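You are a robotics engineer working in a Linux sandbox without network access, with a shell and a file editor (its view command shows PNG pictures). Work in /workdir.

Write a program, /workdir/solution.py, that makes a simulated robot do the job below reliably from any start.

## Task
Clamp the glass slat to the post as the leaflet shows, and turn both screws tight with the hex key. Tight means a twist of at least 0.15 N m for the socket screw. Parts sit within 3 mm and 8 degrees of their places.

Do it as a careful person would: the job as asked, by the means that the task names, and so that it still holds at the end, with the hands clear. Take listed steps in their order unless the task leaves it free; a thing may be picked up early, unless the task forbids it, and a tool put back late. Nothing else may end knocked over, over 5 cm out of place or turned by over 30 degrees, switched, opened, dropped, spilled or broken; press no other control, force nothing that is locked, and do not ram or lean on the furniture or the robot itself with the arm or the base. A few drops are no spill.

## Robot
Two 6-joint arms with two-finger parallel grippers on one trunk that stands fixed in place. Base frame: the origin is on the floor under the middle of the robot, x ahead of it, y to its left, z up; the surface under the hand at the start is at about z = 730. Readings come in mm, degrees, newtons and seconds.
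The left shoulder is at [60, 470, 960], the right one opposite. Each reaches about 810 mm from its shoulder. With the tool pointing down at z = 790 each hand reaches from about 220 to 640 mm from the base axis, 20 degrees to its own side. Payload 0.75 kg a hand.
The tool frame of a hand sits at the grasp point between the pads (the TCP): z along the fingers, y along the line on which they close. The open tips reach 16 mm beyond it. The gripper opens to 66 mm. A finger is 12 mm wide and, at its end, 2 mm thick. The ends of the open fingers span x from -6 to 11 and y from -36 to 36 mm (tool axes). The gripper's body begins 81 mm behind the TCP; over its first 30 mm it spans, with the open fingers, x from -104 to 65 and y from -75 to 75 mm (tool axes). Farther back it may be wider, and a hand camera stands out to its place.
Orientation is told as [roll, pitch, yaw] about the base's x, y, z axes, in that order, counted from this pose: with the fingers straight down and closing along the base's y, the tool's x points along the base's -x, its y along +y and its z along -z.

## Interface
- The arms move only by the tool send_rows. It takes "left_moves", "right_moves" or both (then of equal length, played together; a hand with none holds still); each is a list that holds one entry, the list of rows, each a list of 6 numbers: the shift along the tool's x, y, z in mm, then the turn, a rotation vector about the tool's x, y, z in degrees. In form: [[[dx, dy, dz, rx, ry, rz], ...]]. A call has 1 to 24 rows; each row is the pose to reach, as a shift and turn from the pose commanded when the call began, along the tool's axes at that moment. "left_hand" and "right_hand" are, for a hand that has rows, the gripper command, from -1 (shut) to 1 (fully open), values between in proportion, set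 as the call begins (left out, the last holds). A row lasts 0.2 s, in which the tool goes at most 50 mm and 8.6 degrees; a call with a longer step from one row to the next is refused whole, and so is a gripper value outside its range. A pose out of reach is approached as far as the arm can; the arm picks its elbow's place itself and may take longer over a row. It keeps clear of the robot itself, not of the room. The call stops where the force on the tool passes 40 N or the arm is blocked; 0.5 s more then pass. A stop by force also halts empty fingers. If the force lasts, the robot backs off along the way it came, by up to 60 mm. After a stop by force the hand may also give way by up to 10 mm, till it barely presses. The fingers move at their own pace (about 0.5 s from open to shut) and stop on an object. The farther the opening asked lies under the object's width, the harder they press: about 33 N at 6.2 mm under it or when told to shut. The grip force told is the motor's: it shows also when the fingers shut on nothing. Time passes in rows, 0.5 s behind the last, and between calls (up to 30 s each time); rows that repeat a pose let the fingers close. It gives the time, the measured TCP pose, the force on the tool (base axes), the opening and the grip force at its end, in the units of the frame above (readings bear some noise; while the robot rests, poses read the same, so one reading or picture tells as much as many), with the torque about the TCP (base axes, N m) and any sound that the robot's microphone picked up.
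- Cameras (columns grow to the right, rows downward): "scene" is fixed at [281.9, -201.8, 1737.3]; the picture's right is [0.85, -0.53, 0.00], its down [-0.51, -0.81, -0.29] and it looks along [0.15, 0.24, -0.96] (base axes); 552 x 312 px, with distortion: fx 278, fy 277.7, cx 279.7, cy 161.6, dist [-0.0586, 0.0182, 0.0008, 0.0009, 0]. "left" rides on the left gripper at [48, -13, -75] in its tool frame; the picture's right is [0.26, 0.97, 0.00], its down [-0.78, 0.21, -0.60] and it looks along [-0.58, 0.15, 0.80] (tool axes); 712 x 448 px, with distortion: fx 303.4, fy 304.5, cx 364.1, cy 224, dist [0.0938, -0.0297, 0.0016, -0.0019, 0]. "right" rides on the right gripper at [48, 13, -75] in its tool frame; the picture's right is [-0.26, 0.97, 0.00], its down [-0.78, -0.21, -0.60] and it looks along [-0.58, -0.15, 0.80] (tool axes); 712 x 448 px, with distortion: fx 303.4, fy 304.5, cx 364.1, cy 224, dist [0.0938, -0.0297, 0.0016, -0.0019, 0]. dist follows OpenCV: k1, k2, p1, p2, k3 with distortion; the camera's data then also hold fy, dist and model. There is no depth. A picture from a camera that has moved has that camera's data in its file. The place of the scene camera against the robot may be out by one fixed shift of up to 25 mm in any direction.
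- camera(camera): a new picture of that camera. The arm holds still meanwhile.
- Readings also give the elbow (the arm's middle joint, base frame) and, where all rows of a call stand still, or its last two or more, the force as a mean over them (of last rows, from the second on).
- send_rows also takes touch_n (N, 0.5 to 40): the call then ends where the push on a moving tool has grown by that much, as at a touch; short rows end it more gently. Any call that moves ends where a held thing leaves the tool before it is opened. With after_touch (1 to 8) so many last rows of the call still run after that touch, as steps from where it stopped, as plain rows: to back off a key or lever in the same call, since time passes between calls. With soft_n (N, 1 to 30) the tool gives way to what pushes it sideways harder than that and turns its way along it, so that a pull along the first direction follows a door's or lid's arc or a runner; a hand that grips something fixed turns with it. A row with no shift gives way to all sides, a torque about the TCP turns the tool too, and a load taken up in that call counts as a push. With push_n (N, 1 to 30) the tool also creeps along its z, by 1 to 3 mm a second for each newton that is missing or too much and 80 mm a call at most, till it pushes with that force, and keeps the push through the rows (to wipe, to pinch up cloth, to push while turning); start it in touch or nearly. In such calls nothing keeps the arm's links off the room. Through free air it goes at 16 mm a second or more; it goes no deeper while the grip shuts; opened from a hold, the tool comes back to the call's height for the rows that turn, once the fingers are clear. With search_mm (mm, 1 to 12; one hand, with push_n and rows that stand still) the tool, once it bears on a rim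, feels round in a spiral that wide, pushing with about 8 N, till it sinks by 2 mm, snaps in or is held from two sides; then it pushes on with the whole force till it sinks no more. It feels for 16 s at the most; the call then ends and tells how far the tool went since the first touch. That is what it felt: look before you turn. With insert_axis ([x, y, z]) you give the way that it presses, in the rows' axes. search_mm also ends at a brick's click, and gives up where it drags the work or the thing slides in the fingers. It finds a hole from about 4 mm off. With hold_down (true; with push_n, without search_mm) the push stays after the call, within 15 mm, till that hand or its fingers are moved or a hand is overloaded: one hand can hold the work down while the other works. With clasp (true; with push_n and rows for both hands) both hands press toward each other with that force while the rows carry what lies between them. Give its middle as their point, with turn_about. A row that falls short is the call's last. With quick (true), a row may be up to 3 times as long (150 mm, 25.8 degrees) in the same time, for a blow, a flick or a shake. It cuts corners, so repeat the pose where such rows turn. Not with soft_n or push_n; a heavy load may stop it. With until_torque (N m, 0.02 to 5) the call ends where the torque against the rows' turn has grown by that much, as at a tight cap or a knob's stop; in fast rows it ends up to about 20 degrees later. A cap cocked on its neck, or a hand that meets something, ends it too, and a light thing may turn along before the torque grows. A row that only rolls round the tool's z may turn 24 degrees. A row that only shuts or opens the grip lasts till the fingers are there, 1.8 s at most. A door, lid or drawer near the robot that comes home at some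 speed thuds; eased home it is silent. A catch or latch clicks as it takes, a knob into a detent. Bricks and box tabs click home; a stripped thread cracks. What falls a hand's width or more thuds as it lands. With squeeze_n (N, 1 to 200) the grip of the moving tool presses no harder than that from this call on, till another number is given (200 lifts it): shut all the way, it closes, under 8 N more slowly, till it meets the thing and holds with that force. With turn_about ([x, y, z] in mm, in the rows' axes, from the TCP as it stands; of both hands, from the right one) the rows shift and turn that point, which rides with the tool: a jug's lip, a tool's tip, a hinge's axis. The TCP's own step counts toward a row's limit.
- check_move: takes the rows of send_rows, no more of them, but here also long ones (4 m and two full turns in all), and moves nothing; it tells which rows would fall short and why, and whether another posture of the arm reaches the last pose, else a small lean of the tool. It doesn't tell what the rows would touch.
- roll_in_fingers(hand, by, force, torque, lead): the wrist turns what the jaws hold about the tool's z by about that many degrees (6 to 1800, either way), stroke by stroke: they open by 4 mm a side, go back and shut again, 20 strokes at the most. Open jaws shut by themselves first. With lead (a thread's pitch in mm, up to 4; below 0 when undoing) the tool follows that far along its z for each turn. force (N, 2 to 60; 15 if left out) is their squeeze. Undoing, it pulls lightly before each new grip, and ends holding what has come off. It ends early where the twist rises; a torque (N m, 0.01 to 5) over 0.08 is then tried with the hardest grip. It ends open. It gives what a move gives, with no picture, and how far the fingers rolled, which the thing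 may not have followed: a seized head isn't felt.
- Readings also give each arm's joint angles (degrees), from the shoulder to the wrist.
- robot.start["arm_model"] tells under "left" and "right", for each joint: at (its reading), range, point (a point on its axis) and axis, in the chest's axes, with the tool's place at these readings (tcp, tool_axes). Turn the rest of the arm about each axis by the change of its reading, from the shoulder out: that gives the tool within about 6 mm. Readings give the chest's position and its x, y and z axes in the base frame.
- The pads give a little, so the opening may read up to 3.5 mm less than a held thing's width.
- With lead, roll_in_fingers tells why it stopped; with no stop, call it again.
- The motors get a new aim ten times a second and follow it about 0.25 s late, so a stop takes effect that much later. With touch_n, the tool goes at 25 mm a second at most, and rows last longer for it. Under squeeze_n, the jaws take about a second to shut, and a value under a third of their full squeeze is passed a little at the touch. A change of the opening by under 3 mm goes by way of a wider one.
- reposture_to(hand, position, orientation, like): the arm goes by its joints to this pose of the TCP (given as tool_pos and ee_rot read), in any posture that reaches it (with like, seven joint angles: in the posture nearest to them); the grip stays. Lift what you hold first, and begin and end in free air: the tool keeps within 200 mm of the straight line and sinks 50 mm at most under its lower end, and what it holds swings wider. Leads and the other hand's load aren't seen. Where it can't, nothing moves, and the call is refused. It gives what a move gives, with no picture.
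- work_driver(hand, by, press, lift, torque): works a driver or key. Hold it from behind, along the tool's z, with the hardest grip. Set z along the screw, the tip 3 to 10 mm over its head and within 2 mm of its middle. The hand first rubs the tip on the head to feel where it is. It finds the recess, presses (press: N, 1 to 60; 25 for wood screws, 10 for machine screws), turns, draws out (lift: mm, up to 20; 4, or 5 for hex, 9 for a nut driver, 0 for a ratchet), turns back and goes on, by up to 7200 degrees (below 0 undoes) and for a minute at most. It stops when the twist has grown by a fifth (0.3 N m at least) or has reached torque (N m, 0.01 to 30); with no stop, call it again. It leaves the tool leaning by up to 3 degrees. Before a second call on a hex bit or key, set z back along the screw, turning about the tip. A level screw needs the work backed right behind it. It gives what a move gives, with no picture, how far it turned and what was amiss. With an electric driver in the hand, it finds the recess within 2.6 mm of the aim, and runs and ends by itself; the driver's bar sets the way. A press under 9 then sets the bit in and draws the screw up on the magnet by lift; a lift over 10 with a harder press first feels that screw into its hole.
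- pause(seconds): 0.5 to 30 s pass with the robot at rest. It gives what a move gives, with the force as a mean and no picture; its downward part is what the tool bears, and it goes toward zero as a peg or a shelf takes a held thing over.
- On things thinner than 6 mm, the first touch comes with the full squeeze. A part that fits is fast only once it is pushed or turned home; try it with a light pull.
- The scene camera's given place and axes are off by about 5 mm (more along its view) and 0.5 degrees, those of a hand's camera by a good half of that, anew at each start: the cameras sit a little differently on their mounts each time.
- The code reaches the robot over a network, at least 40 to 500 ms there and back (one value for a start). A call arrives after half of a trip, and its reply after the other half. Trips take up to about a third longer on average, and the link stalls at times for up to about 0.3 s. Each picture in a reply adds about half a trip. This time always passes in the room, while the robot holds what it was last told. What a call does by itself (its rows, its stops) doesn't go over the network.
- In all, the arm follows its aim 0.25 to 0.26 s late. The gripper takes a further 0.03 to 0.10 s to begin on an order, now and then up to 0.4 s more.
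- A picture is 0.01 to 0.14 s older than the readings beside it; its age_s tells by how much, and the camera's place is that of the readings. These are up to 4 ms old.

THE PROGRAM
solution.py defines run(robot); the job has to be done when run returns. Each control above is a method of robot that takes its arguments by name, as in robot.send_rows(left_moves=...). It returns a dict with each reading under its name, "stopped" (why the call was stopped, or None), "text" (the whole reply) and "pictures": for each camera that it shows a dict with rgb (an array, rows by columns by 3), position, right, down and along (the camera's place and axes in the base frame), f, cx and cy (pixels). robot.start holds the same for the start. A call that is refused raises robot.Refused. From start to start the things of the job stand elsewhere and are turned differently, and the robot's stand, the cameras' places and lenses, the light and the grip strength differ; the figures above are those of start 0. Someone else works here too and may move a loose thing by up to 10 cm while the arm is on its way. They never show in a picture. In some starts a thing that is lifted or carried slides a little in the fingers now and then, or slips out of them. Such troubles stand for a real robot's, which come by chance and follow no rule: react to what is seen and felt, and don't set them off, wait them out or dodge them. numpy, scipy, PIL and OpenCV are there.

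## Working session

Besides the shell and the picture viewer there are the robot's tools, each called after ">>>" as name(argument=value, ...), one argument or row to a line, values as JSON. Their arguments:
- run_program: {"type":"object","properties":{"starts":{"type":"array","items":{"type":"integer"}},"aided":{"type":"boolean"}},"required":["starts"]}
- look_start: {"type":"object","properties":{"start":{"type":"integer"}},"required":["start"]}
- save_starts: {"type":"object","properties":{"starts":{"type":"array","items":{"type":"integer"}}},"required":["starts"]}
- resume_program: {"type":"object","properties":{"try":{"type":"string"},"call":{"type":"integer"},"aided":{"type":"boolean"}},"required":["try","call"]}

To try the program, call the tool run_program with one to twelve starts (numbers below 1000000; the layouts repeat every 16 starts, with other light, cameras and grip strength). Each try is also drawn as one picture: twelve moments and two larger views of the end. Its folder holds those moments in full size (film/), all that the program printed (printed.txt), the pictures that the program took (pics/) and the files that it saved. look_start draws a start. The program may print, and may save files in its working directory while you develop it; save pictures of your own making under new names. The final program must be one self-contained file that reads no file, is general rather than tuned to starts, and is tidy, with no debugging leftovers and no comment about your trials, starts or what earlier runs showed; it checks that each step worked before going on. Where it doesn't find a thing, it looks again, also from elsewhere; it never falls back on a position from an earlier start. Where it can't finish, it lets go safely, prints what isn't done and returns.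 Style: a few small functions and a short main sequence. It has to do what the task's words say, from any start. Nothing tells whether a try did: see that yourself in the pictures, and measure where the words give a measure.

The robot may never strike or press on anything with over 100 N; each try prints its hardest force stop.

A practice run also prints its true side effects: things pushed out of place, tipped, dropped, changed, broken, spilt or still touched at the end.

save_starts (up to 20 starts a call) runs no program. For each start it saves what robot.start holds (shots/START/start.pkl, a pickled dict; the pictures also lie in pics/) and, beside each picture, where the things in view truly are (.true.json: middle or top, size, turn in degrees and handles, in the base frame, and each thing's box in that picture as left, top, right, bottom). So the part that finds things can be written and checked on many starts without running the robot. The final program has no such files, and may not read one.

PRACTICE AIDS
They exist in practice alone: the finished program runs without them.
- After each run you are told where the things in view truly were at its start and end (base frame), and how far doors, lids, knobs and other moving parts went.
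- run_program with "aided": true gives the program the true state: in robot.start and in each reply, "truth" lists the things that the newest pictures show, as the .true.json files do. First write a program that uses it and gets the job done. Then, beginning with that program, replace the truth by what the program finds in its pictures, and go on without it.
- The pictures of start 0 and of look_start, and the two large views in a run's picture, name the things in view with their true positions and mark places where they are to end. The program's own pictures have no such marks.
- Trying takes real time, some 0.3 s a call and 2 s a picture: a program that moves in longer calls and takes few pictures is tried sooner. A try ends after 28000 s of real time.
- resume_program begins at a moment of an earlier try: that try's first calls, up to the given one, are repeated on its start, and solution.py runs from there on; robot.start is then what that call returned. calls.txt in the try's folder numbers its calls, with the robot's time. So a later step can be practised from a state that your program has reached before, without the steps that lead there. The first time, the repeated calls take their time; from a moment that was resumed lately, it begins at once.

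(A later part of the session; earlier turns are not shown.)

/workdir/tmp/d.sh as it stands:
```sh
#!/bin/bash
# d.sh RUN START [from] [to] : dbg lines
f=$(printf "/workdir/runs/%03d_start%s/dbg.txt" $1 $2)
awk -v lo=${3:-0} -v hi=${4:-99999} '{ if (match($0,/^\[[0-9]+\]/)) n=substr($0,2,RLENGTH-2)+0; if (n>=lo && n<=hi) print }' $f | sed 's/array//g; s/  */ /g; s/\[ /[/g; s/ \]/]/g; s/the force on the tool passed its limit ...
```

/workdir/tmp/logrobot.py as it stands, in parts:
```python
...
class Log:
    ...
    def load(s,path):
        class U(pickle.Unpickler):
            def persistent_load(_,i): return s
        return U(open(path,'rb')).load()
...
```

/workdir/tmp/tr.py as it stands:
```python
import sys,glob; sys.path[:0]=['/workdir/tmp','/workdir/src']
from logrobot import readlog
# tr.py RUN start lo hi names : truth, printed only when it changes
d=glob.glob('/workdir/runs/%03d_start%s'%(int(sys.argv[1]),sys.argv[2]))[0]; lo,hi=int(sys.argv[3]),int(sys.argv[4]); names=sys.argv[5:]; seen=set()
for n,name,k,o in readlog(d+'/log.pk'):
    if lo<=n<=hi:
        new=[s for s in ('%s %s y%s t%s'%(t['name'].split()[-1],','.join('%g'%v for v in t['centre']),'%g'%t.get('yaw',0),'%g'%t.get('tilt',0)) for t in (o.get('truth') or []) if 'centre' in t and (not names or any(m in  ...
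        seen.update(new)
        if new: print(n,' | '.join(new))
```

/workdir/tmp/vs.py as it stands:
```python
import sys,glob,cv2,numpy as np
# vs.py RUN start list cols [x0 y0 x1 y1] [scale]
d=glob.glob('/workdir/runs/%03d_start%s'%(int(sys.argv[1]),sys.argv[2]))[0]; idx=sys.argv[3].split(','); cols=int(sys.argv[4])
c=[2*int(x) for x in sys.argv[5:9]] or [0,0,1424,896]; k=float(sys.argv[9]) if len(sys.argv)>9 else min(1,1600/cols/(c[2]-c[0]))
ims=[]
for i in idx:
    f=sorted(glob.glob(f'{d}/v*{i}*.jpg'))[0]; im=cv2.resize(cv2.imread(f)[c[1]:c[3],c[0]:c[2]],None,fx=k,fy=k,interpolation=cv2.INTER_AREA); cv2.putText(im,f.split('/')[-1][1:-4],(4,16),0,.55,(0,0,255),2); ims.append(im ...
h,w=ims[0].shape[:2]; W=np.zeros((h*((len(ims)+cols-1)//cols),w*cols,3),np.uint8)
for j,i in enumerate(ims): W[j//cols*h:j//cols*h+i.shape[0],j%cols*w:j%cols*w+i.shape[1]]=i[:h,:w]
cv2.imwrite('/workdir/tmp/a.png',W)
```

```bash
cd /workdir; for s in 42 43 45 38; do echo "## $s"; W=200 tmp/d.sh 42 $s 140 245 | grep -E "slide|slid|!|MISHAP|width|reach r" | sed 's/np.float64//g' | tail -n +2 | head -24; done
```

```text
## 42
[156] width 35.9 36
[163] reach rack [-0.03 0.75 0.39 0.29 0.02 -0.3]
[165] width 28.0 28
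[165] slide [-30.17 402.65 0.] [-32.22 403.09 0.] [([-0.77, 9.97, -3.]), ([-1. , 12.96, 0.])] [35.9, 28.0] [([-2.6, 3.9, 11.7]), ([-0.2, 0. , 8.6])]
[166] slide [-26.94 374.5 0.] [-30.08 375.18 -0.] [([0.01, 8.64, -7.92]), ([-1.34, 16.55, 3.66])] [35.9, 28.1] [([10.1, -17. , -3.2]), ([-7.5, -18.7, 8.1])]
[167] slide [-23.35 313.96 0.] [-24.08 314.12 -0.] [([-0.41, 8.18, -10.92]), ([-0.62, 15.84, 2.52])] [35.9, 28.1] [([10.7, -12.7, 0.]), ([-7.6, -20.9, 0.1])]
[168] slide [-15.4 208.93 0.] [-13.64 208.54 -0.] [([-0.4 , 9.08, -13.44]), ([0.91, 14.22, 3.54])] [35.9, 28.0] [([10. , -11.8, 0.8]), ([-8.2, -23.5, 3.7])]
[169] slide [-12.87 107.39 0.] [-4.96 105.68 -0.] [([-3.19, 6.8 , -3.6]), ([1.69, 19.56, 3.36])] [35.9, 28.1] [([-5. , -21. , 21.4]), ([-1.5, -15.7, 1.7])]
[170] slide [-7.45 20.72 0.] [4.69 18.09 -0.] [([-6.18, 6.67, -1.86]), ([5.03, 19.06, 2.46])] [35.9, 28.0] [([-1.7, -18.3, 7.9]), ([-6.5, -25.9, 0.5])]
[171] ! send_rows stopped in row 5 (right hand): the held thing left the tool; the commanded pose is now the measured one | 
[171] slide [-10.2 8.35 0.] [8.31 4.35 -0.] [([-6.18, 6.67, -1.86]), ([5.03, 19.06, 2.46])] [35.9, 12.5] [([-2.5, -1.6, 4.4]), ([6.6, 13. , 3.2])]
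[188] slid [-3.31 44.43 -0.11 -0.01 0.02 0.79]
[197] reach ridge [-0.28 0.39 0.01 0.05 0.07 -0.25]
[199] width 36.2 36
[208] reach rack [-0.58 1.04 0.76 0.3 -0.12 0.03]
[210] width 28.0 28
[210] slide [-7.69 43.53 0.] [0.96 41.7 0.] [([-0.79, 9.97, -3.]), ([-1.02, 12.96, 0.])] [36.2, 28.0] [([3. , 2.2, 10.6]), ([-4.1, -5.7, -0.1])]
[211] slide [-6.37 22.55 0.] [5.17 20.11 0.] [([-2.58, 12.94, -3.78]), ([1.94, 11.66, -0.18])] [36.2, 27.7] [([-3.2, -14.9, 3.7]), ([-7.9, -28.5, 1.7])]
[212] slide [-1.38 0.26 0.] [3.81 -0.84 -0.] [([-3.34, 12.3 , -2.7]), ([4.16, 11.96, -1.08])] [36.2, 28.0] [([-2.4, -17.4, 6.8]), ([-8.3, -23.6, 0.5])]
[223] slid [1.99 2.81 0. 0.01 0.03 0.63]
[236] MARK slid
## 43
[166] width 36.0 36
[172] reach rack [-0.69 -0.56 -0.38 -0.08 0.05 -0.23]
[174] width 28.1 28
[174] slide [-83.28 451.35 0.] [-78.79 450.32 0.] [([-1.77, 9.84, -3.]), ([-2.3 , 12.79, 0.])] [36.0, 28.1] [([-6.7, 3.4, 5.6]), ([-3.8, -0.5, 4.4])]
[175] slide [-77.44 424.81 0.] [-71.88 423.54 -0.] [([-0.59, 6.35, -8.4]), ([-2.2 , 19.73, 3.36])] [36.0, 28.2] [([15. , -18.7, -4.]), ([-5. , -13.4, 7.6])]
[176] slide [-67.74 363.23 0.] [-62.02 361.91 -0.] [([-1.12, 4.17, -10.92]), ([-2.41, 18.89, 3.6])] [35.9, 28.0] [([11.5, -12.5, 0.8]), ([-9.8, -20.9, 2.4])]
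[177] slide [-50.26 258.98 0.] [-43.78 257.49 -0.] [([-2.6 , 5.85, -14.58]), ([-1.7 , 16.04, 4.14])] [35.9, 28.0] [([17.4, -7.5, -1.1]), ([-8.5, -25.2, 2.9])]
[178] slide [-30.52 155.98 0.] [-23.54 154.38 -0.] [([-2.68, 5.29, -14.46]), ([-0.19, 16.9 , 4.2])] [35.9, 28.0] [([13.5, -13.2, 5.2]), ([-6.8, -21.2, 2.1])]
[179] ! send_rows stopped in row 5 (right hand): the held thing left the tool; the commanded pose is now the measured one | 
[179] slide [-33.21 143.88 0.] [-14.32 139.55 -0.] [([-2.68, 5.29, -14.46]), ([-0.19, 16.9 , 4.2])] [35.9, 0.0] [([-1.7, 0.1, -1.6]), ([2.3, 3. , -0.6])]
[196] slid [-29.75 174.85 -0.04 -0.01 0.01 1.09]
[204] reach ridge [-0.45 0.01 0.16 0.17 0.22 0.21]
[206] width 35.9 36
[212] reach rack [-0.82 -0.99 -1.02 -0.12 0.23 0.44]
[214] width 28.0 28
[214] slide [-35.77 175.31 0.] [-24.3 171.13 0.] [([-1.71, 9.85, -3.]), ([-2.22, 12.81, 0.])] [35.9, 28.0] [([3.6, -0.8, 8.3]), ([-0.8, -1. , 7.5])]
[215] slide [-30.55 147.81 0.] [-17.6 143.09 -0.] [([-2.34, 11.84, -9.3]), ([-0.59, 12.97, 0.12])] [35.9, 28.0] [([12.3, -10. , -5.5]), ([-4.6, -20.9, 2.2])]
[216] slide [-15.52 86.14 0.] [-8.21 83.48 -0.] [([-0.84, 11.28, -13.26]), ([0.81, 11.8 , -0.6])] [35.9, 28.0] [([-0.1, -12.4, -1.6]), ([-5.6, -20.8, 0.8])]
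[217] slide [-9.93 28.73 0.] [-2.27 25.94 0.] [([-4.76, 17.26, -5.46]), ([0.74, 14.85, 0.72])] [35.9, 28.0] [([2.2, -17.3, 18.]), ([-8.6, -31. , 4.2])]
[218] slide [0.42 -0.35 0.] [3.49 -1.47 0.] [([-4.23, 15.41, -4.38]), ([2.54, 15.61, -1.8])] [35.9, 28.0] [([-2. , -20.7, 6.8]), ([-5.2, -25.4, -2.2])]
[229] slid [1.47 4.35 -0.01 -0.02 0.01 0.55]
[242] MARK slid
## 45
[147] width 35.6 36
[156] reach rack [1.33 0.47 0.99 0.05 -0.21 0.07]
[158] width 27.6 28
[158] slide [-79.15 395.73 0.] [-80.79 396.09 0.] [([-1.98, 9.8 , -3.]), ([-2.57, 12.74, 0.])] [35.6, 27.6] [([-3. , 1.9, 11.4]), ([3.1, 0.1, 0.1])]
[159] slide [-72.83 367.45 0.] [-72.62 367.41 -0.] [([-0.92, 6.55, -8.94]), ([-2.07, 17.1 , 1.02])] [35.6, 27.6] [([13.3, -16. , -4.9]), ([-5.6, -14.6, 3.7])]
[160] slide [-62.87 310.34 0.] [-59.6 309.63 -0.] [([-1.72, 6.47, -12.3]), ([-1.46, 18.88, 4.14])] [35.6, 27.6] [([13.4, -12.8, -0.6]), ([-6.1, -20.3, 7.2])]
[161] slide [-44.23 206.62 0.] [-36.93 205.04 -0.] [([-3.15, 6.48, -15.18]), ([0.34, 17.49, 3.])] [35.6, 27.9] [([12.2, -10.2, 0.2]), ([-6.8, -21.7, 0.1])]
[162] slide [-24.46 104.2 0.] [-17.15 102.62 -0.] [([-4.78, 8.01, -14.88]), ([1.32, 16.69, 2.58])] [35.6, 28.0] [([8.3, -11.1, 5.5]), ([-6.1, -23.8, 1.3])]
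[163] slide [-12.41 23.57 0.] [-3.86 21.72 -0.] [([-9.27, 9.42, -5.16]), ([0.79, 18.92, 3.24])] [35.6, 27.9] [([1.9, -18. , 21.2]), ([-6. , -25.5, 3.1])]
[164] ! send_rows stopped in row 6 (right hand): the held thing left the tool; the commanded pose is now the measured one | 
[164] slide [-13.68 13.96 0.] [8.15 9.23 -0.] [([-9.27, 9.42, -5.16]), ([0.79, 18.92, 3.24])] [35.6, 0.0] [([-2.6, -0.9, 2.1]), ([5.5, 10.3, 2.6])]
[182] slid [-9.08 45.38 -0.17 -0.02 0.03 1.09]
[188] reach ridge [-1.83 -1.37 -0.08 0.14 0.39 -0.2]
[190] width 36.1 36
[201] reach rack [-1.46 0.82 -0.53 0.12 0.28 0.12]
[203] width 28.1 28
[203] slide [-15.13 45.87 0.] [-3.68 41.65 0.] [([-2.1 , 9.78, -3.]), ([-2.73, 12.71, 0.])] [36.1, 28.1] [([-6.1, -3.1, 7.2]), ([4.5, 2.7, 10.])]
[204] slide [-11.02 22.41 0.] [2.53 17.42 -0.] [([-5.12, 13.13, -3.42]), ([0.24, 9.79, -0.66])] [36.1, 28.1] [([-3.8, -13.8, 4.3]), ([-5.4, -28.8, 0.9])]
[205] slide [-2.3 0.83 0.] [2.23 -0.83 -0.] [([-6.22, 12.31, -3.54]), ([1.29, 10.61, -0.12])] [36.1, 28.1] [([1.1, -17.5, 4.8]), ([-6.7, -23.1, 2.9])]
[216] slid [0.73 2.65 -0.3 -0.04 0.05 0.49]
[229] MARK slid
[238] width 39.9 40
## 38
[168] width 36.0 36
[175] reach rack [-0.42 -0.94 0.16 -0.1 0.15 0.33]
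[177] width 28.3 28
[177] slide [-79. 305.3 0.] [-79.88 305.62 0.] [([-2.52, 9.68, -3.]), ([-3.27, 12.58, 0.])] [36.0, 28.3] [([-7.3, 2.5, 6.6]), ([-1.5, -0.2, 5.8])]
[178] slide [-70.79 278.34 0.] [-72.4 278.93 -0.] [([-1.6 , 8.99, -6.48]), ([-3.84, 15.92, 1.62])] [36.0, 27.8] [([15.8, -12.1, -0.8]), ([-2.4, -17.6, 4.7])]
[179] slide [-56.2 221.74 0.] [-54.74 221.2 -0.] [([-1.59, 9.44, -9.54]), ([-2.42, 16.61, 1.2])] [36.0, 27.9] [([10.1, -11.7, -0.1]), ([-5.4, -21.3, 1.3])]
[180] slide [-32.92 120.88 0.] [-27.8 119. -0.] [([-3.19, 10.35, -10.8]), ([-1.3 , 16.1 , 1.56])] [36.0, 27.9] [([15.5, -10.6, 2.9]), ([-5.3, -24.2, 2.6])]
[182] slide [-10.71 22.99 0.] [-4.63 20.75 -0.] [([-6.59, 13.04, -2.1]), ([-1.22, 16.38, 2.28])] [36.0, 28.0] [([-4.2, -18.6, 19.5]), ([-6.1, -30.2, 3.2])]
[183] slide [-2.73 -2.18 0.] [3.29 -4.4 -0.] [([-8.26, 11.86, -5.7]), ([0.79, 13.61, 1.32])] [36.0, 28.3] [([14.7, -12.2, -1.]), ([-5.6, -26. , 0.4])]
[194] slid [-3.62 18.67 -0.12 -0.01 0.01 0.32]
[201] reach ridge [-0.95 -0.86 -0.42 0.15 0.28 0.32]
[203] width 35.8 36
[211] reach rack [0.48 1.38 0.27 0.49 -0.22 0.07]
[213] width 27.8 28
[213] slide [-5.4 -21.18 -0.] [-1.98 -22.42 0.] [([-1.67, -9.86, -3.]), ([-2.17, -12.82, 0.])] [35.8, 27.8] [([-2. , -0.9, 10.7]), ([7.4, 10.3, -0.8])]
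[214] slide [0.11 -1.59 -0.] [0.04 -1.56 0.] [([-1.32, -9.13, -7.08]), ([-2.43, -15.44, -1.86])] [35.8, 27.8] [([12.7, 15.7, -1.8]), ([5.2, 19.7, -1.1])]
[214] slide [0.11 38.41 -0.] [0.04 38.44 0.] [([0.02, 10. , -3.]), ([0.03, 13. , 0.])] [35.8, 27.8] [([12.7, 15.7, -1.8]), ([5.2, 19.7, -1.1])]
[215] slide [-3.36 1.3 0.] [0.33 -0.03 -0.] [([-1.99, 12.55, -3.06]), ([0.22, 11.22, -0.24])] [35.8, 27.7] [([-7.2, -15. , 4.9]), ([-8.3, -28.8, 1.6])]
[226] slid [-1.32 2.21 -0.16 -0.02 0.03 0.31]
[240] MARK slid
```

```bash
cd /workdir; cat > tmp/sl.py <<'E'
import sys,glob,pickle,numpy as np
np.set_printoptions(suppress=True,precision=1,linewidth=200)
d=glob.glob('/workdir/runs/%03d_start%s'%(int(sys.argv[1]),sys.argv[2]))[0]; lo,hi=int(sys.argv[3]),int(sys.argv[4]); f=open(d+'/log.pk','rb')
while True:
    try: n,name,k,o=pickle.load(f)
    except EOFError: break
    if lo<=n<=hi and name=='send_rows':
        T=[(t['name'].split()[-1],t['centre'],t['yaw']) for t in o.get('truth') or [] if 'centre' in t and any(m in t['name'] for m in sys.argv[5:])]
        print(n,'L',np.array(o['left_tool_pos']),np.array(o['left_ee_rot']),o['left_width'],o['left_grasp_force'],'R',np.array(o['right_tool_pos']),np.array(o['right_ee_rot']),o['right_width'],o['right_grasp_force'],*T,(o['stopped'] or '')[:40])
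E
python3 tmp/sl.py 42 42 165 178 board; python3 tmp/sl.py 42 43 174 184 board;  python3 tmp/sl.py 42 40 160 176 board
```

```text
165 L [473.1 275.2 757.8] [-0.2 -0.1  1.6] 35.9 20.9 R [ 338.  -353.2  757.7] [-1.2  0.8 91.7] 28.0 21.1 ('board', [463.0, -40.0, 758.0], -90.0) 
166 L [470.  303.1 758. ] [-0.4  0.2  1.5] 35.9 21.3 R [ 335.9 -324.6  758.2] [-1.   1.1 91.7] 28.1 20.8 ('board', [461.0, -12.0, 758.0], -90.0) 
167 L [466.6 362.4 758.1] [-0.3  0.1  1.3] 35.9 20.7 R [ 329.7 -262.   758.9] [-1.3  0.6 91.6] 28.1 20.8 ('board', [456.0, 47.0, 758.0], -90.0) 
168 L [458.8 464.9 757.4] [-0.4  0.   1. ] 35.9 20.8 R [ 319.2 -153.3  760. ] [-1.6  0.  91. ] 28.0 20.7 ('board', [448.0, 149.0, 758.0], -90.0) 
169 L [455.4 559.8 756.7] [-0.5  0.   0.5] 35.9 21.4 R [311.4 -43.2 761.7] [-2.2 -0.1 90.6] 28.1 20.8 ('board', [443.0, 244.0, 758.0], -91.0) 
170 L [448.8 638.9 757.4] [-0.9  0.2  0.3] 35.9 20.8 R [302.9  52.2 766.6] [-2.8 -1.4 90.2] 28.0 21.1 ('board', [435.0, 323.0, 758.0], -91.0) 
171 L [448.9 638.9 757.8] [-1.1  0.3  0.2] 35.9 20.9 R [301.3  77.5 782.3] [-3.9 -4.7 91. ] 12.5 20.9 ('board', [435.0, 323.0, 758.0], -91.0) stopped in row 5 (right hand): the held 
172 L [448.9 638.8 757.9] [-1.1  0.3  0.2] 35.9 20.4 R [301.2  77.2 782.4] [-3.9 -4.6 91. ] 12.4 20.9 ('board', [435.0, 323.0, 758.0], -91.0) 
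173 L [449.2 638.5 758.1] [-1.1  0.4  0.3] 54.0 0.0 R [301.   77.  782.4] [-3.9 -4.6 91. ] 12.4 20.9 ('board', [435.0, 323.0, 758.0], -91.0) 
174 L [455.9 636.1 826.4] [-0.5 -0.9  0.1] 54.1 0.1 R [301.1  77.  782.4] [-3.9 -4.6 91. ] 12.4 21.0 ('board', [435.0, 323.0, 758.0], -91.0) 
175 L [456.4 636.4 827.3] [-0.5 -0.9  0.1] 54.1 0.0 R [301.3  70.9 778.9] [-3.5 -3.5 90.6] 12.2 21.1 ('board', [435.0, 323.0, 758.0], -91.0) 
176 L [456.8 636.5 828.3] [-0.5 -1.   0.1] 54.1 0.0 R [301.3  70.7 779.2] [-3.5 -3.4 90.6] 38.0 0.1 ('board', [435.0, 323.0, 758.0], -91.0) 
177 L [457.4 637.  829.4] [-0.4 -1.2  0.2] 54.1 0.1 R [300.7  68.7 839.6] [-3.2 -2.9 90.5] 38.0 0.0 ('board', [435.0, 323.0, 758.0], -91.0) 
178 L [457.8 636.9 830.3] [-0.4 -1.3  0.2] 54.1 0.0 R [ 331.1 -484.2 1004.1] [-2.7 -0.1 19.9] 38.0 0.1 ('board', [435.0, 323.0, 758.0], -91.0) 
174 L [525.4 226.4 758.1] [-0.2  1.   2. ] 36.0 22.3 R [ 389.9 -382.6  759.8] [-0.1 -3.2 83.2] 28.1 21.6 ('board', [513.0, -90.0, 758.0], -90.0) 
175 L [519.  251.6 758.8] [-0.9  0.7  2.6] 36.0 21.8 R [ 382.6 -353.7  759.9] [ 0.6 -2.8 83.6] 28.2 21.9 ('board', [507.0, -65.0, 758.0], -90.0) 
176 L [508.5 310.1 758.9] [-0.5  0.8  2.3] 35.9 22.1 R [ 371.9 -288.8  762.5] [ 0.9 -3.5 83.4] 28.0 22.0 ('board', [498.0, -6.0, 758.0], -90.0) 
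177 L [490.2 412.5 758.1] [-0.3  0.4  2.1] 35.9 21.5 R [ 351.  -182.1  763.3] [ 1.9 -3.4 83.6] 28.0 21.7 ('board', [479.0, 97.0, 758.0], -90.0) 
178 L [468.  505.4 757.7] [-1.2  0.8  2.1] 35.9 21.7 R [330.1 -69.2 768.8] [ 3.  -4.4 84.1] 28.0 22.0 ('board', [459.0, 190.0, 758.0], -90.0) 
179 L [467.8 505.3 758.2] [-1.4  0.4  1.9] 35.9 21.9 R [323.3 -43.1 779.6] [ 2.4 -7.  85.3] 0.0 17.2 ('board', [459.0, 190.0, 758.0], -90.0) stopped in row 5 (right hand): the held 
180 L [467.8 505.4 758.3] [-1.3  0.5  1.9] 35.9 21.9 R [323.3 -43.5 779.3] [ 2.4 -6.9 85.3] 0.0 17.0 ('board', [459.0, 190.0, 758.0], -90.0) 
181 L [467.8 505.6 758.3] [-1.1  0.5  2. ] 62.0 0.1 R [323.1 -43.6 779.5] [ 2.4 -6.9 85.3] 0.0 17.1 ('board', [459.0, 190.0, 758.0], -90.0) 
182 L [472.7 503.5 828. ] [-1.2 -1.1  1.9] 62.0 0.0 R [323.1 -44.  779.2] [ 2.5 -6.9 85.2] 0.0 17.3 ('board', [459.0, 190.0, 758.0], -90.0) 
183 L [472.8 503.6 828.4] [-1.2 -1.1  1.9] 62.0 0.1 R [325.4 -51.1 776.1] [ 2.6 -6.  85. ] 0.0 17.8 ('board', [459.0, 190.0, 758.0], -90.0) 
184 L [473.  503.7 828.7] [-1.2 -1.2  1.9] 62.0 0.0 R [327.1 -56.8 772.8] [ 2.8 -4.9 84.8] 26.1 0.0 ('board', [459.0, 190.0, 758.0], -90.0) 
160 L [523.8 325.7 757.5] [ 1.9  0.4 -3.2] 54.0 0.1 R [ 331.7 -477.1 1009. ] [ 1.6 -0.5 20. ] 37.8 0.0 ('board', [513.0, 10.0, 758.0], -90.0) 
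161 L [523.4 327.4 757.5] [ 2.   0.4 -3. ] 41.3 10.3 R [ 331.9 -477.  1009.6] [ 1.6 -0.6 20. ] 37.8 0.1 ('board', [513.0, 10.0, 758.0], -90.0) 
162 L [522.6 324.7 757.4] [ 1.8  0.4 -2.9] 35.7 31.1 R [ 331.9 -477.  1009.7] [ 1.6 -0.7 20. ] 37.8 0.1 ('board', [513.0, 10.0, 758.0], -90.0) 
163 L [522.7 324.7 757.4] [ 1.8  0.5 -2.9] 35.7 31.0 R [ 388.4 -282.2  805.9] [ 2.  -0.7 89.1] 45.7 0.1 ('board', [513.0, 10.0, 758.0], -90.0) 
165 L [522.7 324.7 757.4] [ 1.8  0.5 -2.9] 35.7 30.7 R [ 387.1 -284.6  776. ] [ 1.6 -0.4 89.6] 45.7 0.0 ('board', [513.0, 10.0, 758.0], -90.0) 
167 L [522.7 324.7 757.4] [ 1.8  0.6 -2.9] 35.7 30.9 R [ 387.1 -284.9  771.5] [ 1.5 -0.2 89. ] 45.7 0.1 ('board', [513.0, 10.0, 758.0], -90.0) 
168 L [522.7 324.7 757.4] [ 1.8  0.6 -2.9] 35.7 31.5 R [ 391.1 -280.6  773.8] [ 0.9 -0.8 88.8] 45.7 0.1 ('board', [513.0, 10.0, 758.0], -90.0) 
169 L [522.7 324.7 757.4] [ 1.9  0.6 -2.9] 35.7 30.8 R [ 388.2 -281.3  773.2] [ 1.5 -0.6 89.2] 45.7 0.1 ('board', [513.0, 10.0, 758.0], -90.0) 
170 L [522.7 324.7 757.4] [ 1.9  0.6 -2.9] 35.7 30.9 R [ 388.5 -282.2  760. ] [ 1.4 -0.6 88.8] 45.7 0.1 ('board', [513.0, 10.0, 758.0], -90.0) 
171 L [522.7 324.7 757.4] [ 1.9  0.6 -2.9] 35.7 30.8 R [ 388.3 -282.6  759.4] [ 1.3 -0.4 88.5] 28.1 13.1 ('board', [513.0, 10.0, 758.0], -90.0) 
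172 L [522.7 324.7 757.4] [ 1.9  0.6 -2.9] 35.7 31.2 R [ 388.3 -282.7  759.3] [ 1.3 -0.4 88.6] 28.2 31.0 ('board', [513.0, 10.0, 758.0], -90.0) 
173 L [513.8 352.  757.7] [ 1.4  0.5 -2.7] 35.7 31.2 R [ 380.1 -255.6  759.5] [ 1.5  0.4 89.2] 27.7 30.6 ('board', [505.0, 37.0, 758.0], -90.0) 
174 L [498.5 409.5 757.7] [ 1.6  0.6 -2.8] 35.7 31.5 R [ 364.5 -197.1  759.7] [ 1.6  0.3 89.3] 27.7 30.4 ('board', [489.0, 95.0, 758.0], -90.0) 
175 L [471.5 510.8 758.2] [ 1.4  1.  -3.2] 35.7 31.0 R [335.9 -95.1 759.6] [ 1.5  0.5 89.2] 27.7 30.8 ('board', [461.0, 197.0, 758.0], -90.0) 
176 L [451.1 605.3 757.6] [ 0.9  0.9 -3.6] 35.7 31.6 R [312.6   2.1 759.5] [ 1.7  1.2 89.1] 27.7 30.4 ('board', [439.0, 292.0, 758.0], -91.0) 
```

```bash
cd /workdir; grep -H "  ! " runs/04[012]_*/dbg.txt | grep -v "torque\|twist" | sed 's/runs.//; s/.dbg.txt//; s/the commanded pose is now the measured one//' | cut -c1-190; for s in 36 37 39 40 42; do echo "## $s"; W=200 tmp/d.sh 42 $s 700 1245 | grep -E "slide|slid|MISHAP in|reach ri" | sed 's/np.float64//g' ; done; grep -h "grasp_force" /dev/null; python3 - <<'E'
import pickle,glob
for d in sorted(glob.glob('/workdir/runs/04[12]_start*')):
    f=open(d+'/log.pk','rb'); m=[0,0]
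    try:
        for i in range(260):
            n,name,k,o=pickle.load(f); m=[max(m[0],o.get('left_grasp_force',0)),max(m[1],o.get('right_grasp_force',0))]
    except EOFError: pass
    print(d.split('start')[1],m,end='; ')
E
```

```text
040_start1:[458]   ! send_rows stopped in row 6 (left hand): the held thing left the tool;  | 
040_start12:[151]   ! send_rows stopped in row 2 (right hand): the force on the tool passed its limit at 40 N (the readings are from after the stop);  | 
040_start15:[589]   ! send_rows stopped in row 8 (left hand): the held thing left the tool;  | 
040_start4:[358]   ! send_rows stopped in row 4 (left hand): the force on the tool passed its limit at 40 N (the readings are from after the stop);  | 
040_start6:[129]   ! send_rows stopped in row 2 (left hand): the held thing left the tool;  | 
040_start6:[210]   ! send_rows stopped in row 2 (right hand): the arm was blocked;  | 
040_start9:[391]   ! send_rows stopped in row 10 (left hand): the held thing left the tool;  | 
040_start9:[549]   ! send_rows stopped in row 8 (left hand): the held thing left the tool;  | 
041_start18:[111]   ! send_rows stopped in row 7 (right hand): the held thing left the tool;  | 
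041_start28:[163]   ! send_rows stopped in row 1 (left hand): the held thing left the tool;  | 
042_start36:[778]   ! send_rows stopped in row 2 (left hand): the force on the tool passed its limit at 40 N (the readings are from after the stop);  | 
042_start37:[619]   ! send_rows stopped in row 4 (left hand): the held thing left the tool;  | 
042_start38:[706]   ! send_rows stopped in row 4 (left hand): the held thing left the tool;  | 
042_start38:[719]   ! send_rows stopped in row 7 (left hand): the held thing left the tool;  | 
042_start39:[632]   ! send_rows stopped in row 8 (left hand): the held thing left the tool;  | 
042_start39:[889]   ! send_rows stopped in row 14 (right hand): the force on the tool passed its limit at 40 N (the readings are from after the stop);  | 
042_start40:[497]   ! send_rows stopped in row 4 (left hand): the held thing left the tool;  | 
042_start42:[171]   ! send_rows stopped in row 5 (right hand): the held thing left the tool;  | 
042_start43:[179]   ! send_rows stopped in row 5 (right hand): the held thing left the tool;  | 
042_start45:[164]   ! send_rows stopped in row 6 (right hand): the held thing left the tool;  | 
## 36
[760] reach ridge [-0.72 -1.21 -1.55 -0.02 0.15 0.24]
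[771] slide [81.79 -438.03 0.] [79.42 -437.5 -0.] [([1.81, -9.83, -3.]), ([2.35, -12.79, 0.])] [35.7, 28.0] [([-8.5, -2.5, 26.9]), ([-3.7, -8.9, 0.3])]
[772] slide [76.32 -412.43 -0.] [70.89 -411.22 0.] [([1.69, -11.44, 2.46]), ([0.59, -15.47, -0.9])] [35.7, 28.0] [([-3.5, 17.9, 14.1]), ([6.8, 26.3, 0.5])]
[773] slide [61.13 -352.17 -0.] [59.13 -351.73 0.] [([-0.93, -10.46, 4.68]), ([-0.29, -15.48, -3.9])] [35.7, 28.0] [([-2.5, 15.1, 8.7]), ([7.3, 23.5, -3.])]
[774] slide [37.45 -249.69 -0.] [41.99 -250.7 0.] [([-5.05, -7.35, 11.7]), ([0.56, -20.69, -4.32])] [35.7, 26.4] [([-17.9, 18.6, 16.7]), ([6.3, 20.1, 1.3])]
[775] slide [13.86 -141.09 -0.] [26.76 -143.96 0.] [([-9.77, -4.87, 12.48]), ([1.76, -18.44, -4.8])] [35.9, 26.4] [([-14.2, 10. , 6.3]), ([9.4, 22.8, 1.2])]
[776] slide [-2.83 -34.72 -0.] [8.49 -37.24 0.] [([-14.11, -0.65, 11.82]), ([2.91, -19.65, -7.74])] [35.9, 26.4] [([-12.4, 14.4, 3.9]), ([6.6, 18.2, -2.9])]
[777] slide [-6.73 0.54 -0.] [0.03 -0.97 0.] [([-17.83, -2.04, 12.66]), ([2.61, -18.51, 1.74])] [35.8, 26.4] [([-5. , 10. , 6.4]), ([-11.6, 20.6, 17.8])]
[778] MISHAP in recovery
[789] slid [-3.83 -15.92 -0.16 -0.02 0.02 0.88]
[802] reach ridge [-0.09 0.39 -1.47 0.09 0.24 -0.1]
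[812] slide [-8.68 23.19 0.] [-0.6 21.07 -0.] [([-2.05, 9.79, -3.]), ([-2.67, 12.72, 0.])] [35.8, 28.0] [([-10.9, 4.6, 17.4]), ([0.2, -1.4, 7.3])]
[813] slide [-5.4 0.51 0.] [1.77 -1.37 -0.] [([-4.48, 6.24, -5.94]), ([-2.42, 15.76, 0.84])] [35.9, 28.0] [([16.1, -16.7, 0.1]), ([-10.3, -17.9, 3.4])]
[813] slide [-5.4 -39.49 0.] [1.77 -41.37 -0.] [([-0.45, -9.99, -3.]), ([-0.58, -12.99, 0.])] [35.9, 28.0] [([16.1, -16.7, 0.1]), ([-10.3, -17.9, 3.4])]
[814] slide [-5.76 -21.92 -0.] [-0.14 -23.4 0.] [([-2.21, -9.47, 1.62]), ([-1.28, -16.72, -2.58])] [35.9, 27.9] [([-10.1, 17.6, 12.7]), ([6.6, 18.4, -2.3])]
[815] slide [-2.16 2.03 -0.] [-0.66 1.64 0.] [([-3.43, -6.5 , 1.62]), ([-1.76, -17.49, -3.06])] [35.9, 27.9] [([-9. , 16.2, 5.]), ([7.2, 17.1, 1.2])]
[826] slid [-1.4 -0.82 -0.13 -0.02 0.02 0.28]
## 37
[704] reach ridge [1.9 0.61 1.79 0.12 -0.15 -0.29]
[715] slide [72.24 -340.07 0.] [84.11 -344.05 -0.] [([2.23, -9.75, -3.]), ([2.9 , -12.67, 0.])] [35.6, 28.0] [([-3.4, -0.2, 7.7]), ([-3.7, -3.6, 0.5])]
[716] slide [67.62 -309.02 -0.] [73.64 -311.04 0.] [([3.31, -9.28, -6.12]), ([0.78, -9.8 , -2.16])] [35.6, 27.8] [([0.5, 11.7, -0.2]), ([3.6, 20.8, -1.6])]
[717] slide [57.75 -253.38 -0.] [62.2 -254.87 0.] [([5.18, -11.49, -8.7]), ([2.11, -10.71, -5.76])] [35.6, 27.8] [([-5.1, 11.5, 0.7]), ([5.8, 22.6, -4.])]
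[719] slide [35.03 -155.05 -0.] [39.51 -156.55 0.] [([5.28, -12.69, -1.44]), ([3.72, -14.15, -6.72])] [35.6, 27.8] [([-14.8, 14.6, 17.1]), ([4.6, 24.5, 0.4])]
[720] slide [11.27 -50.28 -0.] [14.35 -51.32 0.] [([4.14, -7.94, -2.76]), ([4.82, -15.44, -6.12])] [35.6, 27.8] [([-16.1, 14.3, 2.8]), ([3.9, 17.1, 3.])]
[721] slide [5.3 -18.93 -0.] [5.55 -19.01 0.] [([4.32, -5.97, -2.64]), ([5.27, -16.91, -7.2])] [35.6, 27.8] [([-18.7, 12. , 5.2]), ([5.3, 18.8, 0.2])]
[722] slide [1.22 -0.92 -0.] [0.13 -0.55 0.] [([4.86, -5.67, -1.38]), ([5.55, -18.09, -8.7])] [35.6, 27.8] [([-17.4, 10.9, 7.1]), ([0.8, 19.3, -0.5])]
[733] slid [2.25 -5.32 0.03 0.01 0. -0.9]
[742] reach ridge [-1.05 0.43 0.8 0.1 0.42 0.08]
[754] slide [7.22 34.2 0.] [-1.15 37.76 -0.] [([0.84, 9.96, -3.]), ([1.09, 12.95, 0.])] [36.0, 27.8] [([-0.1, 0. , 7.6]), ([0. , 0.6, -5.9])]
[755] slide [-1.02 -0.18 0.] [-1.74 0.13 -0.] [([0.44, 12.31, -1.8]), ([-0.16, 10.58, -1.56])] [36.0, 27.7] [([-9.9, -8.1, 7.]), ([-7.3, -21.6, -0.6])]
[755] slide [-1.02 -40.18 0.] [-1.74 -39.87 -0.] [([-0.34, -9.99, -3.]), ([-0.45, -12.99, 0.])] [36.0, 27.7] [([-9.9, -8.1, 7.]), ([-7.3, -21.6, -0.6])]
[756] slide [1.83 -21.13 0.] [-0.52 -20.14 -0.] [([1.05, -11.03, -0.12]), ([-0.22, -12.73, -1.26])] [36.0, 28.0] [([-14.5, 13.6, 9.8]), ([10.4, 20.7, -0.1])]
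[757] slide [2.76 -0.29 -0.] [0.19 0.81 0.] [([2.73, -10.51, -0.3]), ([-0.13, -12.93, -1.92])] [36.0, 27.8] [([-17.5, 15.9, 4.7]), ([8.6, 20.2, 0.9])]
[768] slid [1.13 -1.6 0.05 0.02 0. -0.29]
## 39
[869] reach ridge [-2.5 0.52 1.18 -0.2 0.45 0.15]
[883] slide [37.3 -393.32 0.] [38.99 -393.92 0.] [([0.96, -9.95, -3.]), ([1.25, -12.94, 0.])] [35.6, 27.5] [([-3.4, -0.1, 6.9]), ([4.3, 8.3, -1.2])]
[884] slide [36.18 -364.39 -0.] [33.4 -363.41 0.] [([2.05, -11.12, -5.46]), ([-0.39, -11.94, -1.5])] [35.6, 27.9] [([2.9, 14. , 0.9]), ([5. , 23.3, -0.5])]
[885] slide [32.69 -305.02 -0.] [29.05 -303.73 0.] [([3.56, -11.82, -9.9]), ([0.25, -11.47, -2.7])] [35.6, 27.8] [([-1.6, 11.4, -2.4]), ([3.7, 19.3, 0.])]
[887] slide [21.97 -207.34 -0.] [19.66 -206.52 0.] [([3.77, -15.19, -1.92]), ([0.69, -16.54, -3.9])] [35.6, 27.8] [([-13.6, 16.2, 18.3]), ([5.7, 23.8, 0.])]
[888] slide [11.37 -99.04 -0.] [10.72 -98.8 0.] [([3.71, -9.35, -3.]), ([1.64, -18.13, -1.62])] [35.6, 27.8] [([-13.3, 18.2, 3.2]), ([3.7, 16.4, 5.8])]
[889] slide [6.5 -47.02 -0.] [5.93 -46.82 0.] [([3.71, -9.35, -3.]), ([1.64, -18.13, -1.62])] [35.6, 27.7] [([9.1, -4.3, 4.4]), ([-1.9, -3.7, 7.4])]
[890] slide [3.7 -26.06 -0.] [4. -26.16 0.] [([4.16, -11.78, -7.5]), ([2.66, -23.23, -2.64])] [35.6, 27.8] [([-17.6, 12.5, -2.5]), ([3.1, 17. , 0.3])]
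[891] slide [1.27 -3.81 -0.] [-0.09 -3.33 0.] [([4.65, -11.3 , -8.46]), ([2.87, -27.99, -4.14])] [35.6, 26.3] [([-18.5, 16.5, 3.4]), ([5.4, 18. , -0.5])]
[892] slide [0.58 -2.97 -0.] [-0.34 -2.64 0.] [([5.03, -13.35, -6.54]), ([2.64, -29.31, 2.16])] [35.6, 26.3] [([-14.3, 12.1, 8.2]), ([-4.9, 20.7, 12.5])]
[893] slide [-0.14 -1.99 -0.] [-0.94 -1.7 0.] [([4.82, -13.31, -5.7]), ([2.2 , -31.56, 8.64])] [35.6, 26.3] [([-17.3, 13.8, 6.4]), ([-9.2, 17.9, 12.8])]
[904] slid [-2.78 -13.75 0.14 0.01 -0.01 -0.7]
[911] reach ridge [-0.34 0.95 0.83 0.02 -0.14 0.28]
[921] slide [1.05 25.88 0.] [-5.38 28.74 0.] [([-0.79, 9.97, -3.]), ([-1.03, 12.96, 0.])] [36.0, 28.0] [([-4.2, 1.6, 8.3]), ([-2.7, -3.4, 7.8])]
[922] slide [0.05 -1.57 0.] [-1.94 -0.69 -0.] [([-0.69, 8.13, -6.96]), ([-2.26, 13.44, 0.48])] [36.0, 28.0] [([13.4, -13.5, -1.6]), ([-4.7, -19. , 2.8])]
[922] slide [0.05 -41.57 0.] [-1.94 -40.69 -0.] [([-0.23, -10. , -3.]), ([-0.3, -13. , 0.])] [36.0, 28.0] [([13.4, -13.5, -1.6]), ([-4.7, -19. , 2.8])]
[923] slide [1.46 -26.63 -0.] [-2.59 -24.84 0.] [([0.65, -13.18, -0.18]), ([-1.3 , -16.71, -1.38])] [36.0, 28.0] [([-12.1, 16.2, 9.7]), ([7.6, 21.3, -0.3])]
[924] slide [2.98 0.36 -0.] [-1.48 2.34 0.] [([2.51, -9.93, -0.9]), ([-2.26, -18.33, -1.68])] [36.0, 28.0] [([-18.4, 19.9, 3.8]), ([8.5, 18.2, 1.5])]
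[935] slid [0.47 -1.3 0.13 0. -0.01 -0.38]
## 40
[712] reach ridge [-1.41 -1.52 -0.95 -0.3 0.41 0.48]
[724] slide [87.02 -338.35 0.] [95.74 -341.46 -0.] [([2.6 , -9.66, -3.]), ([3.38, -12.55, 0.])] [35.8, 28.2] [([-7.6, -3.1, 9.1]), ([-1.3, -3.7, 4.8])]
[725] slide [80.3 -309.98 -0.] [84.18 -311.36 0.] [([3.38, -11.3 , -5.82]), ([0.98, -10.59, -4.08])] [35.8, 28.1] [([2. , 12.3, 0.3]), ([5.2, 24.2, -4.8])]
[726] slide [66.07 -253.4 -0.] [69.56 -254.64 0.] [([3.72, -11.64, -5.82]), ([1.75, -11.87, -6.36])] [35.8, 28.1] [([-3.1, 13.4, 5.]), ([3.8, 20.7, -1.8])]
[727] slide [38.73 -155.1 -0.] [41.96 -156.26 0.] [([2.67, -11.61, -1.56]), ([2.33, -15.63, -7.08])] [35.8, 27.9] [([-14.9, 14.1, 12.1]), ([3.4, 21.3, 0.8])]
[728] slide [11.91 -52.56 -0.] [14.19 -53.37 0.] [([1.03, -8.15, -2.64]), ([2.83, -17.81, -5.88])] [35.8, 27.9] [([-14.6, 15. , 3.2]), ([4.6, 19.3, 4.])]
[729] slide [4.55 -18.97 0.] [4.55 -18.97 0.] [([0.57, -5.87, -1.26]), ([3.01, -19.55, -7.32])] [35.8, 27.9] [([-16.3, 13.7, 7.3]), ([4.6, 20.3, -0.4])]
[730] slide [0.71 -0.33 0.] [-0.76 0.19 0.] [([0.5 , -4.22, -0.06]), ([3.05, -21.28, -8.04])] [35.8, 27.9] [([-18.6, 12.6, 7.]), ([5.4, 20.8, 0.8])]
[742] slid [-1.61 -6.26 -0.14 -0.01 0.02 -0.73]
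[750] reach ridge [-0.38 0.26 -0.02 -0.07 0.16 -0.03]
[761] slide [2.38 34.52 0.] [-4.39 36.28 -0.] [([-0.28, 10. , -3.]), ([-0.37, 12.99, 0.])] [36.2, 27.8] [([-0.8, 1.4, 12.6]), ([6.6, 3.3, 5.])]
[762] slide [2.13 -0.75 0.] [-0.16 -0.16 -0.] [([0.99, 9.86, -6.9]), ([-0.46, 12.58, 0.72])] [35.9, 28.1] [([7.8, -12.5, -1.5]), ([-10. , -20.5, 3.2])]
[762] slide [2.13 -40.75 0.] [-0.16 -40.16 -0.] [([0.24, -10. , -3.]), ([0.32, -13. , 0.])] [35.9, 28.1] [([7.8, -12.5, -1.5]), ([-10. , -20.5, 3.2])]
[763] slide [3.26 -21.27 0.] [-0.82 -20.21 -0.] [([1.58, -11. , 0.54]), ([-0.14, -12.89, -4.32])] [35.8, 28.1] [([-12.5, 13.6, 10.9]), ([11.7, 22.3, -5.2])]
[764] slide [2.47 0.96 -0.] [-1.63 2.02 0.] [([3.05, -9.97, 0.42]), ([-1.11, -12.13, -5.46])] [35.8, 28.1] [([-14.3, 13.5, 4.8]), ([10.9, 19.4, 0.1])]
[776] slid [-0.14 -0.38 -0.12 -0.02 0.02 -0.41]
## 42
[788] reach ridge [0.51 -0.03 0.07 0.15 -0.23 -0.18]
[800] slide [28.43 -399.76 0.] [37.33 -402.88 -0.] [([0.82, -9.97, -3.]), ([1.06, -12.96, 0.])] [35.8, 28.1] [([4.2, 2.9, 9.7]), ([2.5, 6.2, 7.6])]
[801] slide [31.44 -373.57 -0.] [30.76 -373.33 0.] [([4. , -13.49, -5.88]), ([-1.32, -11.88, -5.04])] [35.8, 28.0] [([-0.4, 14.4, 0.2]), ([7.2, 27. , -6.4])]
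[802] slide [28.21 -313.34 -0.] [26.92 -312.89 0.] [([4.95, -11.66, -8.28]), ([-0.54, -13.05, -6.84])] [35.8, 28.1] [([5.5, 17.2, 1.]), ([4.3, 19.8, -1.])]
[803] slide [20.35 -208.41 -0.] [18.58 -207.79 0.] [([5.88, -11.33, -7.98]), ([-0.13, -12.88, -7.08])] [35.8, 27.8] [([-4.5, 13. , 5.5]), ([5.9, 19.9, 1.6])]
[805] slide [9.89 -107. -0.] [9.59 -106.89 0.] [([5.47, -10.06, -2.28]), ([0.34, -18.23, -8.04])] [35.8, 27.8] [([-14.7, 18.7, 14.5]), ([6.1, 18.7, 0.4])]
[806] slide [-0.16 -18.76 -0.] [3.36 -19.99 0.] [([4.05, -6.8 , -2.82]), ([1.5 , -20.83, -5.88])] [35.8, 26.5] [([-13.4, 15.6, 4.1]), ([5.5, 16.3, 5.6])]
[807] slide [-0.72 1.64 -0.] [1.4 0.9 0.] [([3.7 , -6.77, -2.34]), ([2.26, -19.34, -6.6])] [35.8, 26.5] [([-12.4, 11. , 5.8]), ([5.6, 21.9, 0.8])]
[818] slid [2.38 -14.16 -0.07 0.01 0.02 0.31]
[827] reach ridge [0.72 0.62 -0.09 -0.01 -0.29 -0.11]
[839] slide [0.69 26. -0.] [3.55 24.78 0.] [([0.83, 9.97, -3.]), ([1.08, 12.95, 0.])] [36.1, 28.1] [([2.8, -3.1, 13.4]), ([-0.3, 1.9, 6.2])]
[840] slide [-1.74 0.62 0.] [0.61 -0.39 -0.] [([-0.32, 9.08, -7.92]), ([1.55, 13.98, 0.06])] [36.1, 28.1] [([6.7, -15.9, -3.2]), ([-9.4, -17.7, 2.1])]
[840] slide [-1.74 -39.38 0.] [0.61 -40.39 -0.] [([-0.14, -10. , -3.]), ([-0.18, -13. , 0.])] [36.1, 28.1] [([6.7, -15.9, -3.2]), ([-9.4, -17.7, 2.1])]
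[841] slide [-1.19 -1.63 -0.] [-0.74 -1.82 0.] [([-0.84, -9.87, -1.56]), ([-0.64, -15.19, -2.94])] [36.1, 27.5] [([-11.4, 16.2, 7.4]), ([8.1, 20. , -2.9])]
[852] slid [-1.01 -2.56 -0.08 0. 0.02 0.03]
17 [29.3, 29.3]; 18 [20.5, 20.6]; 20 [0.2, 0.2]; 28 [33.7, 33.3]; 32 [33.3, 33.7]; 33 [0.2, 0.2]; 34 [24.4, 24.9]; 35 [31.3, 31.7]; 36 [33.5, 33.5]; 37 [33.5, 33.6]; 38 [21.6, 21.6]; 39 [33.2, 33.8]; 40 [31.6, 31.2]; 42 [21.4, 21.5]; 43 [22.4, 22.4]; 45 [30.1, 30.0]; 
```

```bash
cd /workdir; W=170 tmp/d.sh 42 45 831 870;  python3 tmp/tr.py 42 45 826 870 screw | tail -3; W=170 tmp/d.sh 42 35 877 935 | grep -v "lift\|off"; python3 tmp/tr.py 42 35 877 935 screw | tail -22;  python3 tmp/vs.py 42 45 0842,0844,0846,0848 2 100 40 600 360 0.8
```

```text
[831] open 37.7 [-4.7 -0.2 -1.8] [514.84 413.07 839.35]
[832] off [0.16 -0.53 -2.26 -0.26 0.41 -0.09]
[833] refit post 0.67 [-0.42 -0.51 -0. -0.12]
[833] refit screw 0.32 [2.59 -3.16 0. -0.61]
[835] refit post 0.69 [0.06 1.17 -0.01 0.01]
[835] refit screw 0.23 [1.19 0.39 0. -0.01]
[837] refit post 0.78 [-0.14 0.56 0. 0.12]
[837] refit screw 0.23 [-0.35 -0.25 -0. 0.01]
[837] MISHAP the screw is not at its place
[839] open 65.7 [-0.9 0.1 2.] [499.45 425.85 862.31]
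[840] off [-0.94 0.84 -3.91 -0.06 0.64 -0.11]
[842] refit screw 0.27 [3.09 -0.05 0. 0.]
[844] find screw 0 0.47 [481.83 416.55 803.3]
[846] find screw 1 0.41 [515.48 412.21 803.3]
[848] find screw 2 0.43 [515.23 420.1 803.3]
[850] find screw 3 0.4 [523.49 132.81 745.3]
[852] find screw 4 0.32 [322.63 145.2 744.16]
[854] find screw 5 0.35 [494.05 406.49 803.3]
[856] find screw 6 0.3 [478.98 234.43 787.3]
[856] find screw 7 0.0 None
[858] find screw 8 0.41 [437.95 275.59 773.3]
[860] find screw 9 0.2 [496.99 134.1 773.3]
[862] find screw 10 0.28 [440.09 304.57 773.3]
[864] find screw 11 0.0 None
[866] find screw 12 0.51 [491.91 422.25 803.3]
[868] find screw 13 0.15 [505.28 253.49 760.]
828 screw 518,415,816 y134 t15
829 screw 520,414,816 y135 t14
831 screw 503,415,804 y98 t81
[877] MARK screw1
[879] refit screw 0.71 [-0.65 -3.42 0. -0.46]
[881] refit screw 0.68 [0.1 -0.21 0.01 -0.22]
[885] reach screw [-1.12 0.04 -0.36 -0.13 -0.14 -0.28]
[887] width 11.6 13
[888] gripped 0.28 [-1.17 -0.02 -0.01 0.05 0.02 0.] [0.03 -0.02 1.53]
[892] hold screw 0.44 0.44 11.6 [-0.07 -0.12 0. 0.08 -0.08 0.]
[892] refit cover 0.0 [1.18 1.13 2.23 2.99]
[894] hold screw 0.45 0.45 11.6 [0.01 0.24 -0. -0.05 0.07 -0.]
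[894] refit cover 0.0 [1.67 -0.84 3.32 0.07]
[895] hover [0.83 -0.13 1.18 0.05 -0. -0.18]
[896] feel 2.2 [1.51 0.07 6.16 0.04 -0.7 -0.37] [-4.6 -0.5 1.1]
[898] home [1.2 0.6 -0.2 0.28 -0.62 -0.19] [-1.9 -0.2 1.4]
[900] thread [0.96 -0.47 2.16] [-1.9 0.6 0.]
[902] open 37.6 [0. -0.1 2.6] [524.69 415.97 817.09]
[904] refit post 0.0 [-0.12 0.33 -0. -0.41]
[904] refit screw 0.35 [-1.44 1.17 -0. 0.34]
[904] fitted screw [-1.44 1.17 -0. -0. -0. 0.34]
[907] refit post 0.0 [2.09 -0.08 -0.01 -0.66]
[913] MISHAP the screw is not in its hole
[915] open 8.2 [-2.8 -0.1 0.9] [520.05 417.66 810.27]
[919] refit screw 0.0 [5.12 -3.29 0. 0.02]
[921] find screw 0 0.56 [490.19 348.01 783.3]
[923] close 0.48 (([519.99, 357.62, 787.3]), -1, 83, np.float64(0.2557599002805849))
[925] find screw 1 0.47 [494.69 400.12 803.3]
[927] find screw 2 0.48 [499.55 398.31 803.3]
[929] find screw 3 0.49 [478.1 204.68 763.3]
[931] find screw 4 0.33 [327.16 144.56 745.3]
[933] find screw 5 0.66 [511.14 382.37 787.3]
[935] close 0.48 (([489.16, 341.76, 783.3]), -169, 83, np.float64(0.0))
877 screw 525,248,795 y150 t0 | screw 302,101,759 y-82 t0
886 screw 303,102,759 y-81 t3
887 screw 303,101,760 y-81 t3
889 screw 303,100,785 y-81 t3
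890 screw 303,101,839 y-81 t3
891 screw 523,406,855 y-23 t3
892 screw 523,407,855 y-23 t3
893 screw 519,407,831 y-22 t3
895 screw 520,408,823 y-22 t3
896 screw 519,408,816 y-22 t3
897 screw 521,407,808 y-22 t3
898 screw 519,407,802 y-22 t3
899 screw 519,407,801 y-22 t3
900 screw 520,411,798 y-22 t2
901 screw 519,411,798 y-22 t2
902 screw 519,409,773 y-11 t49
```

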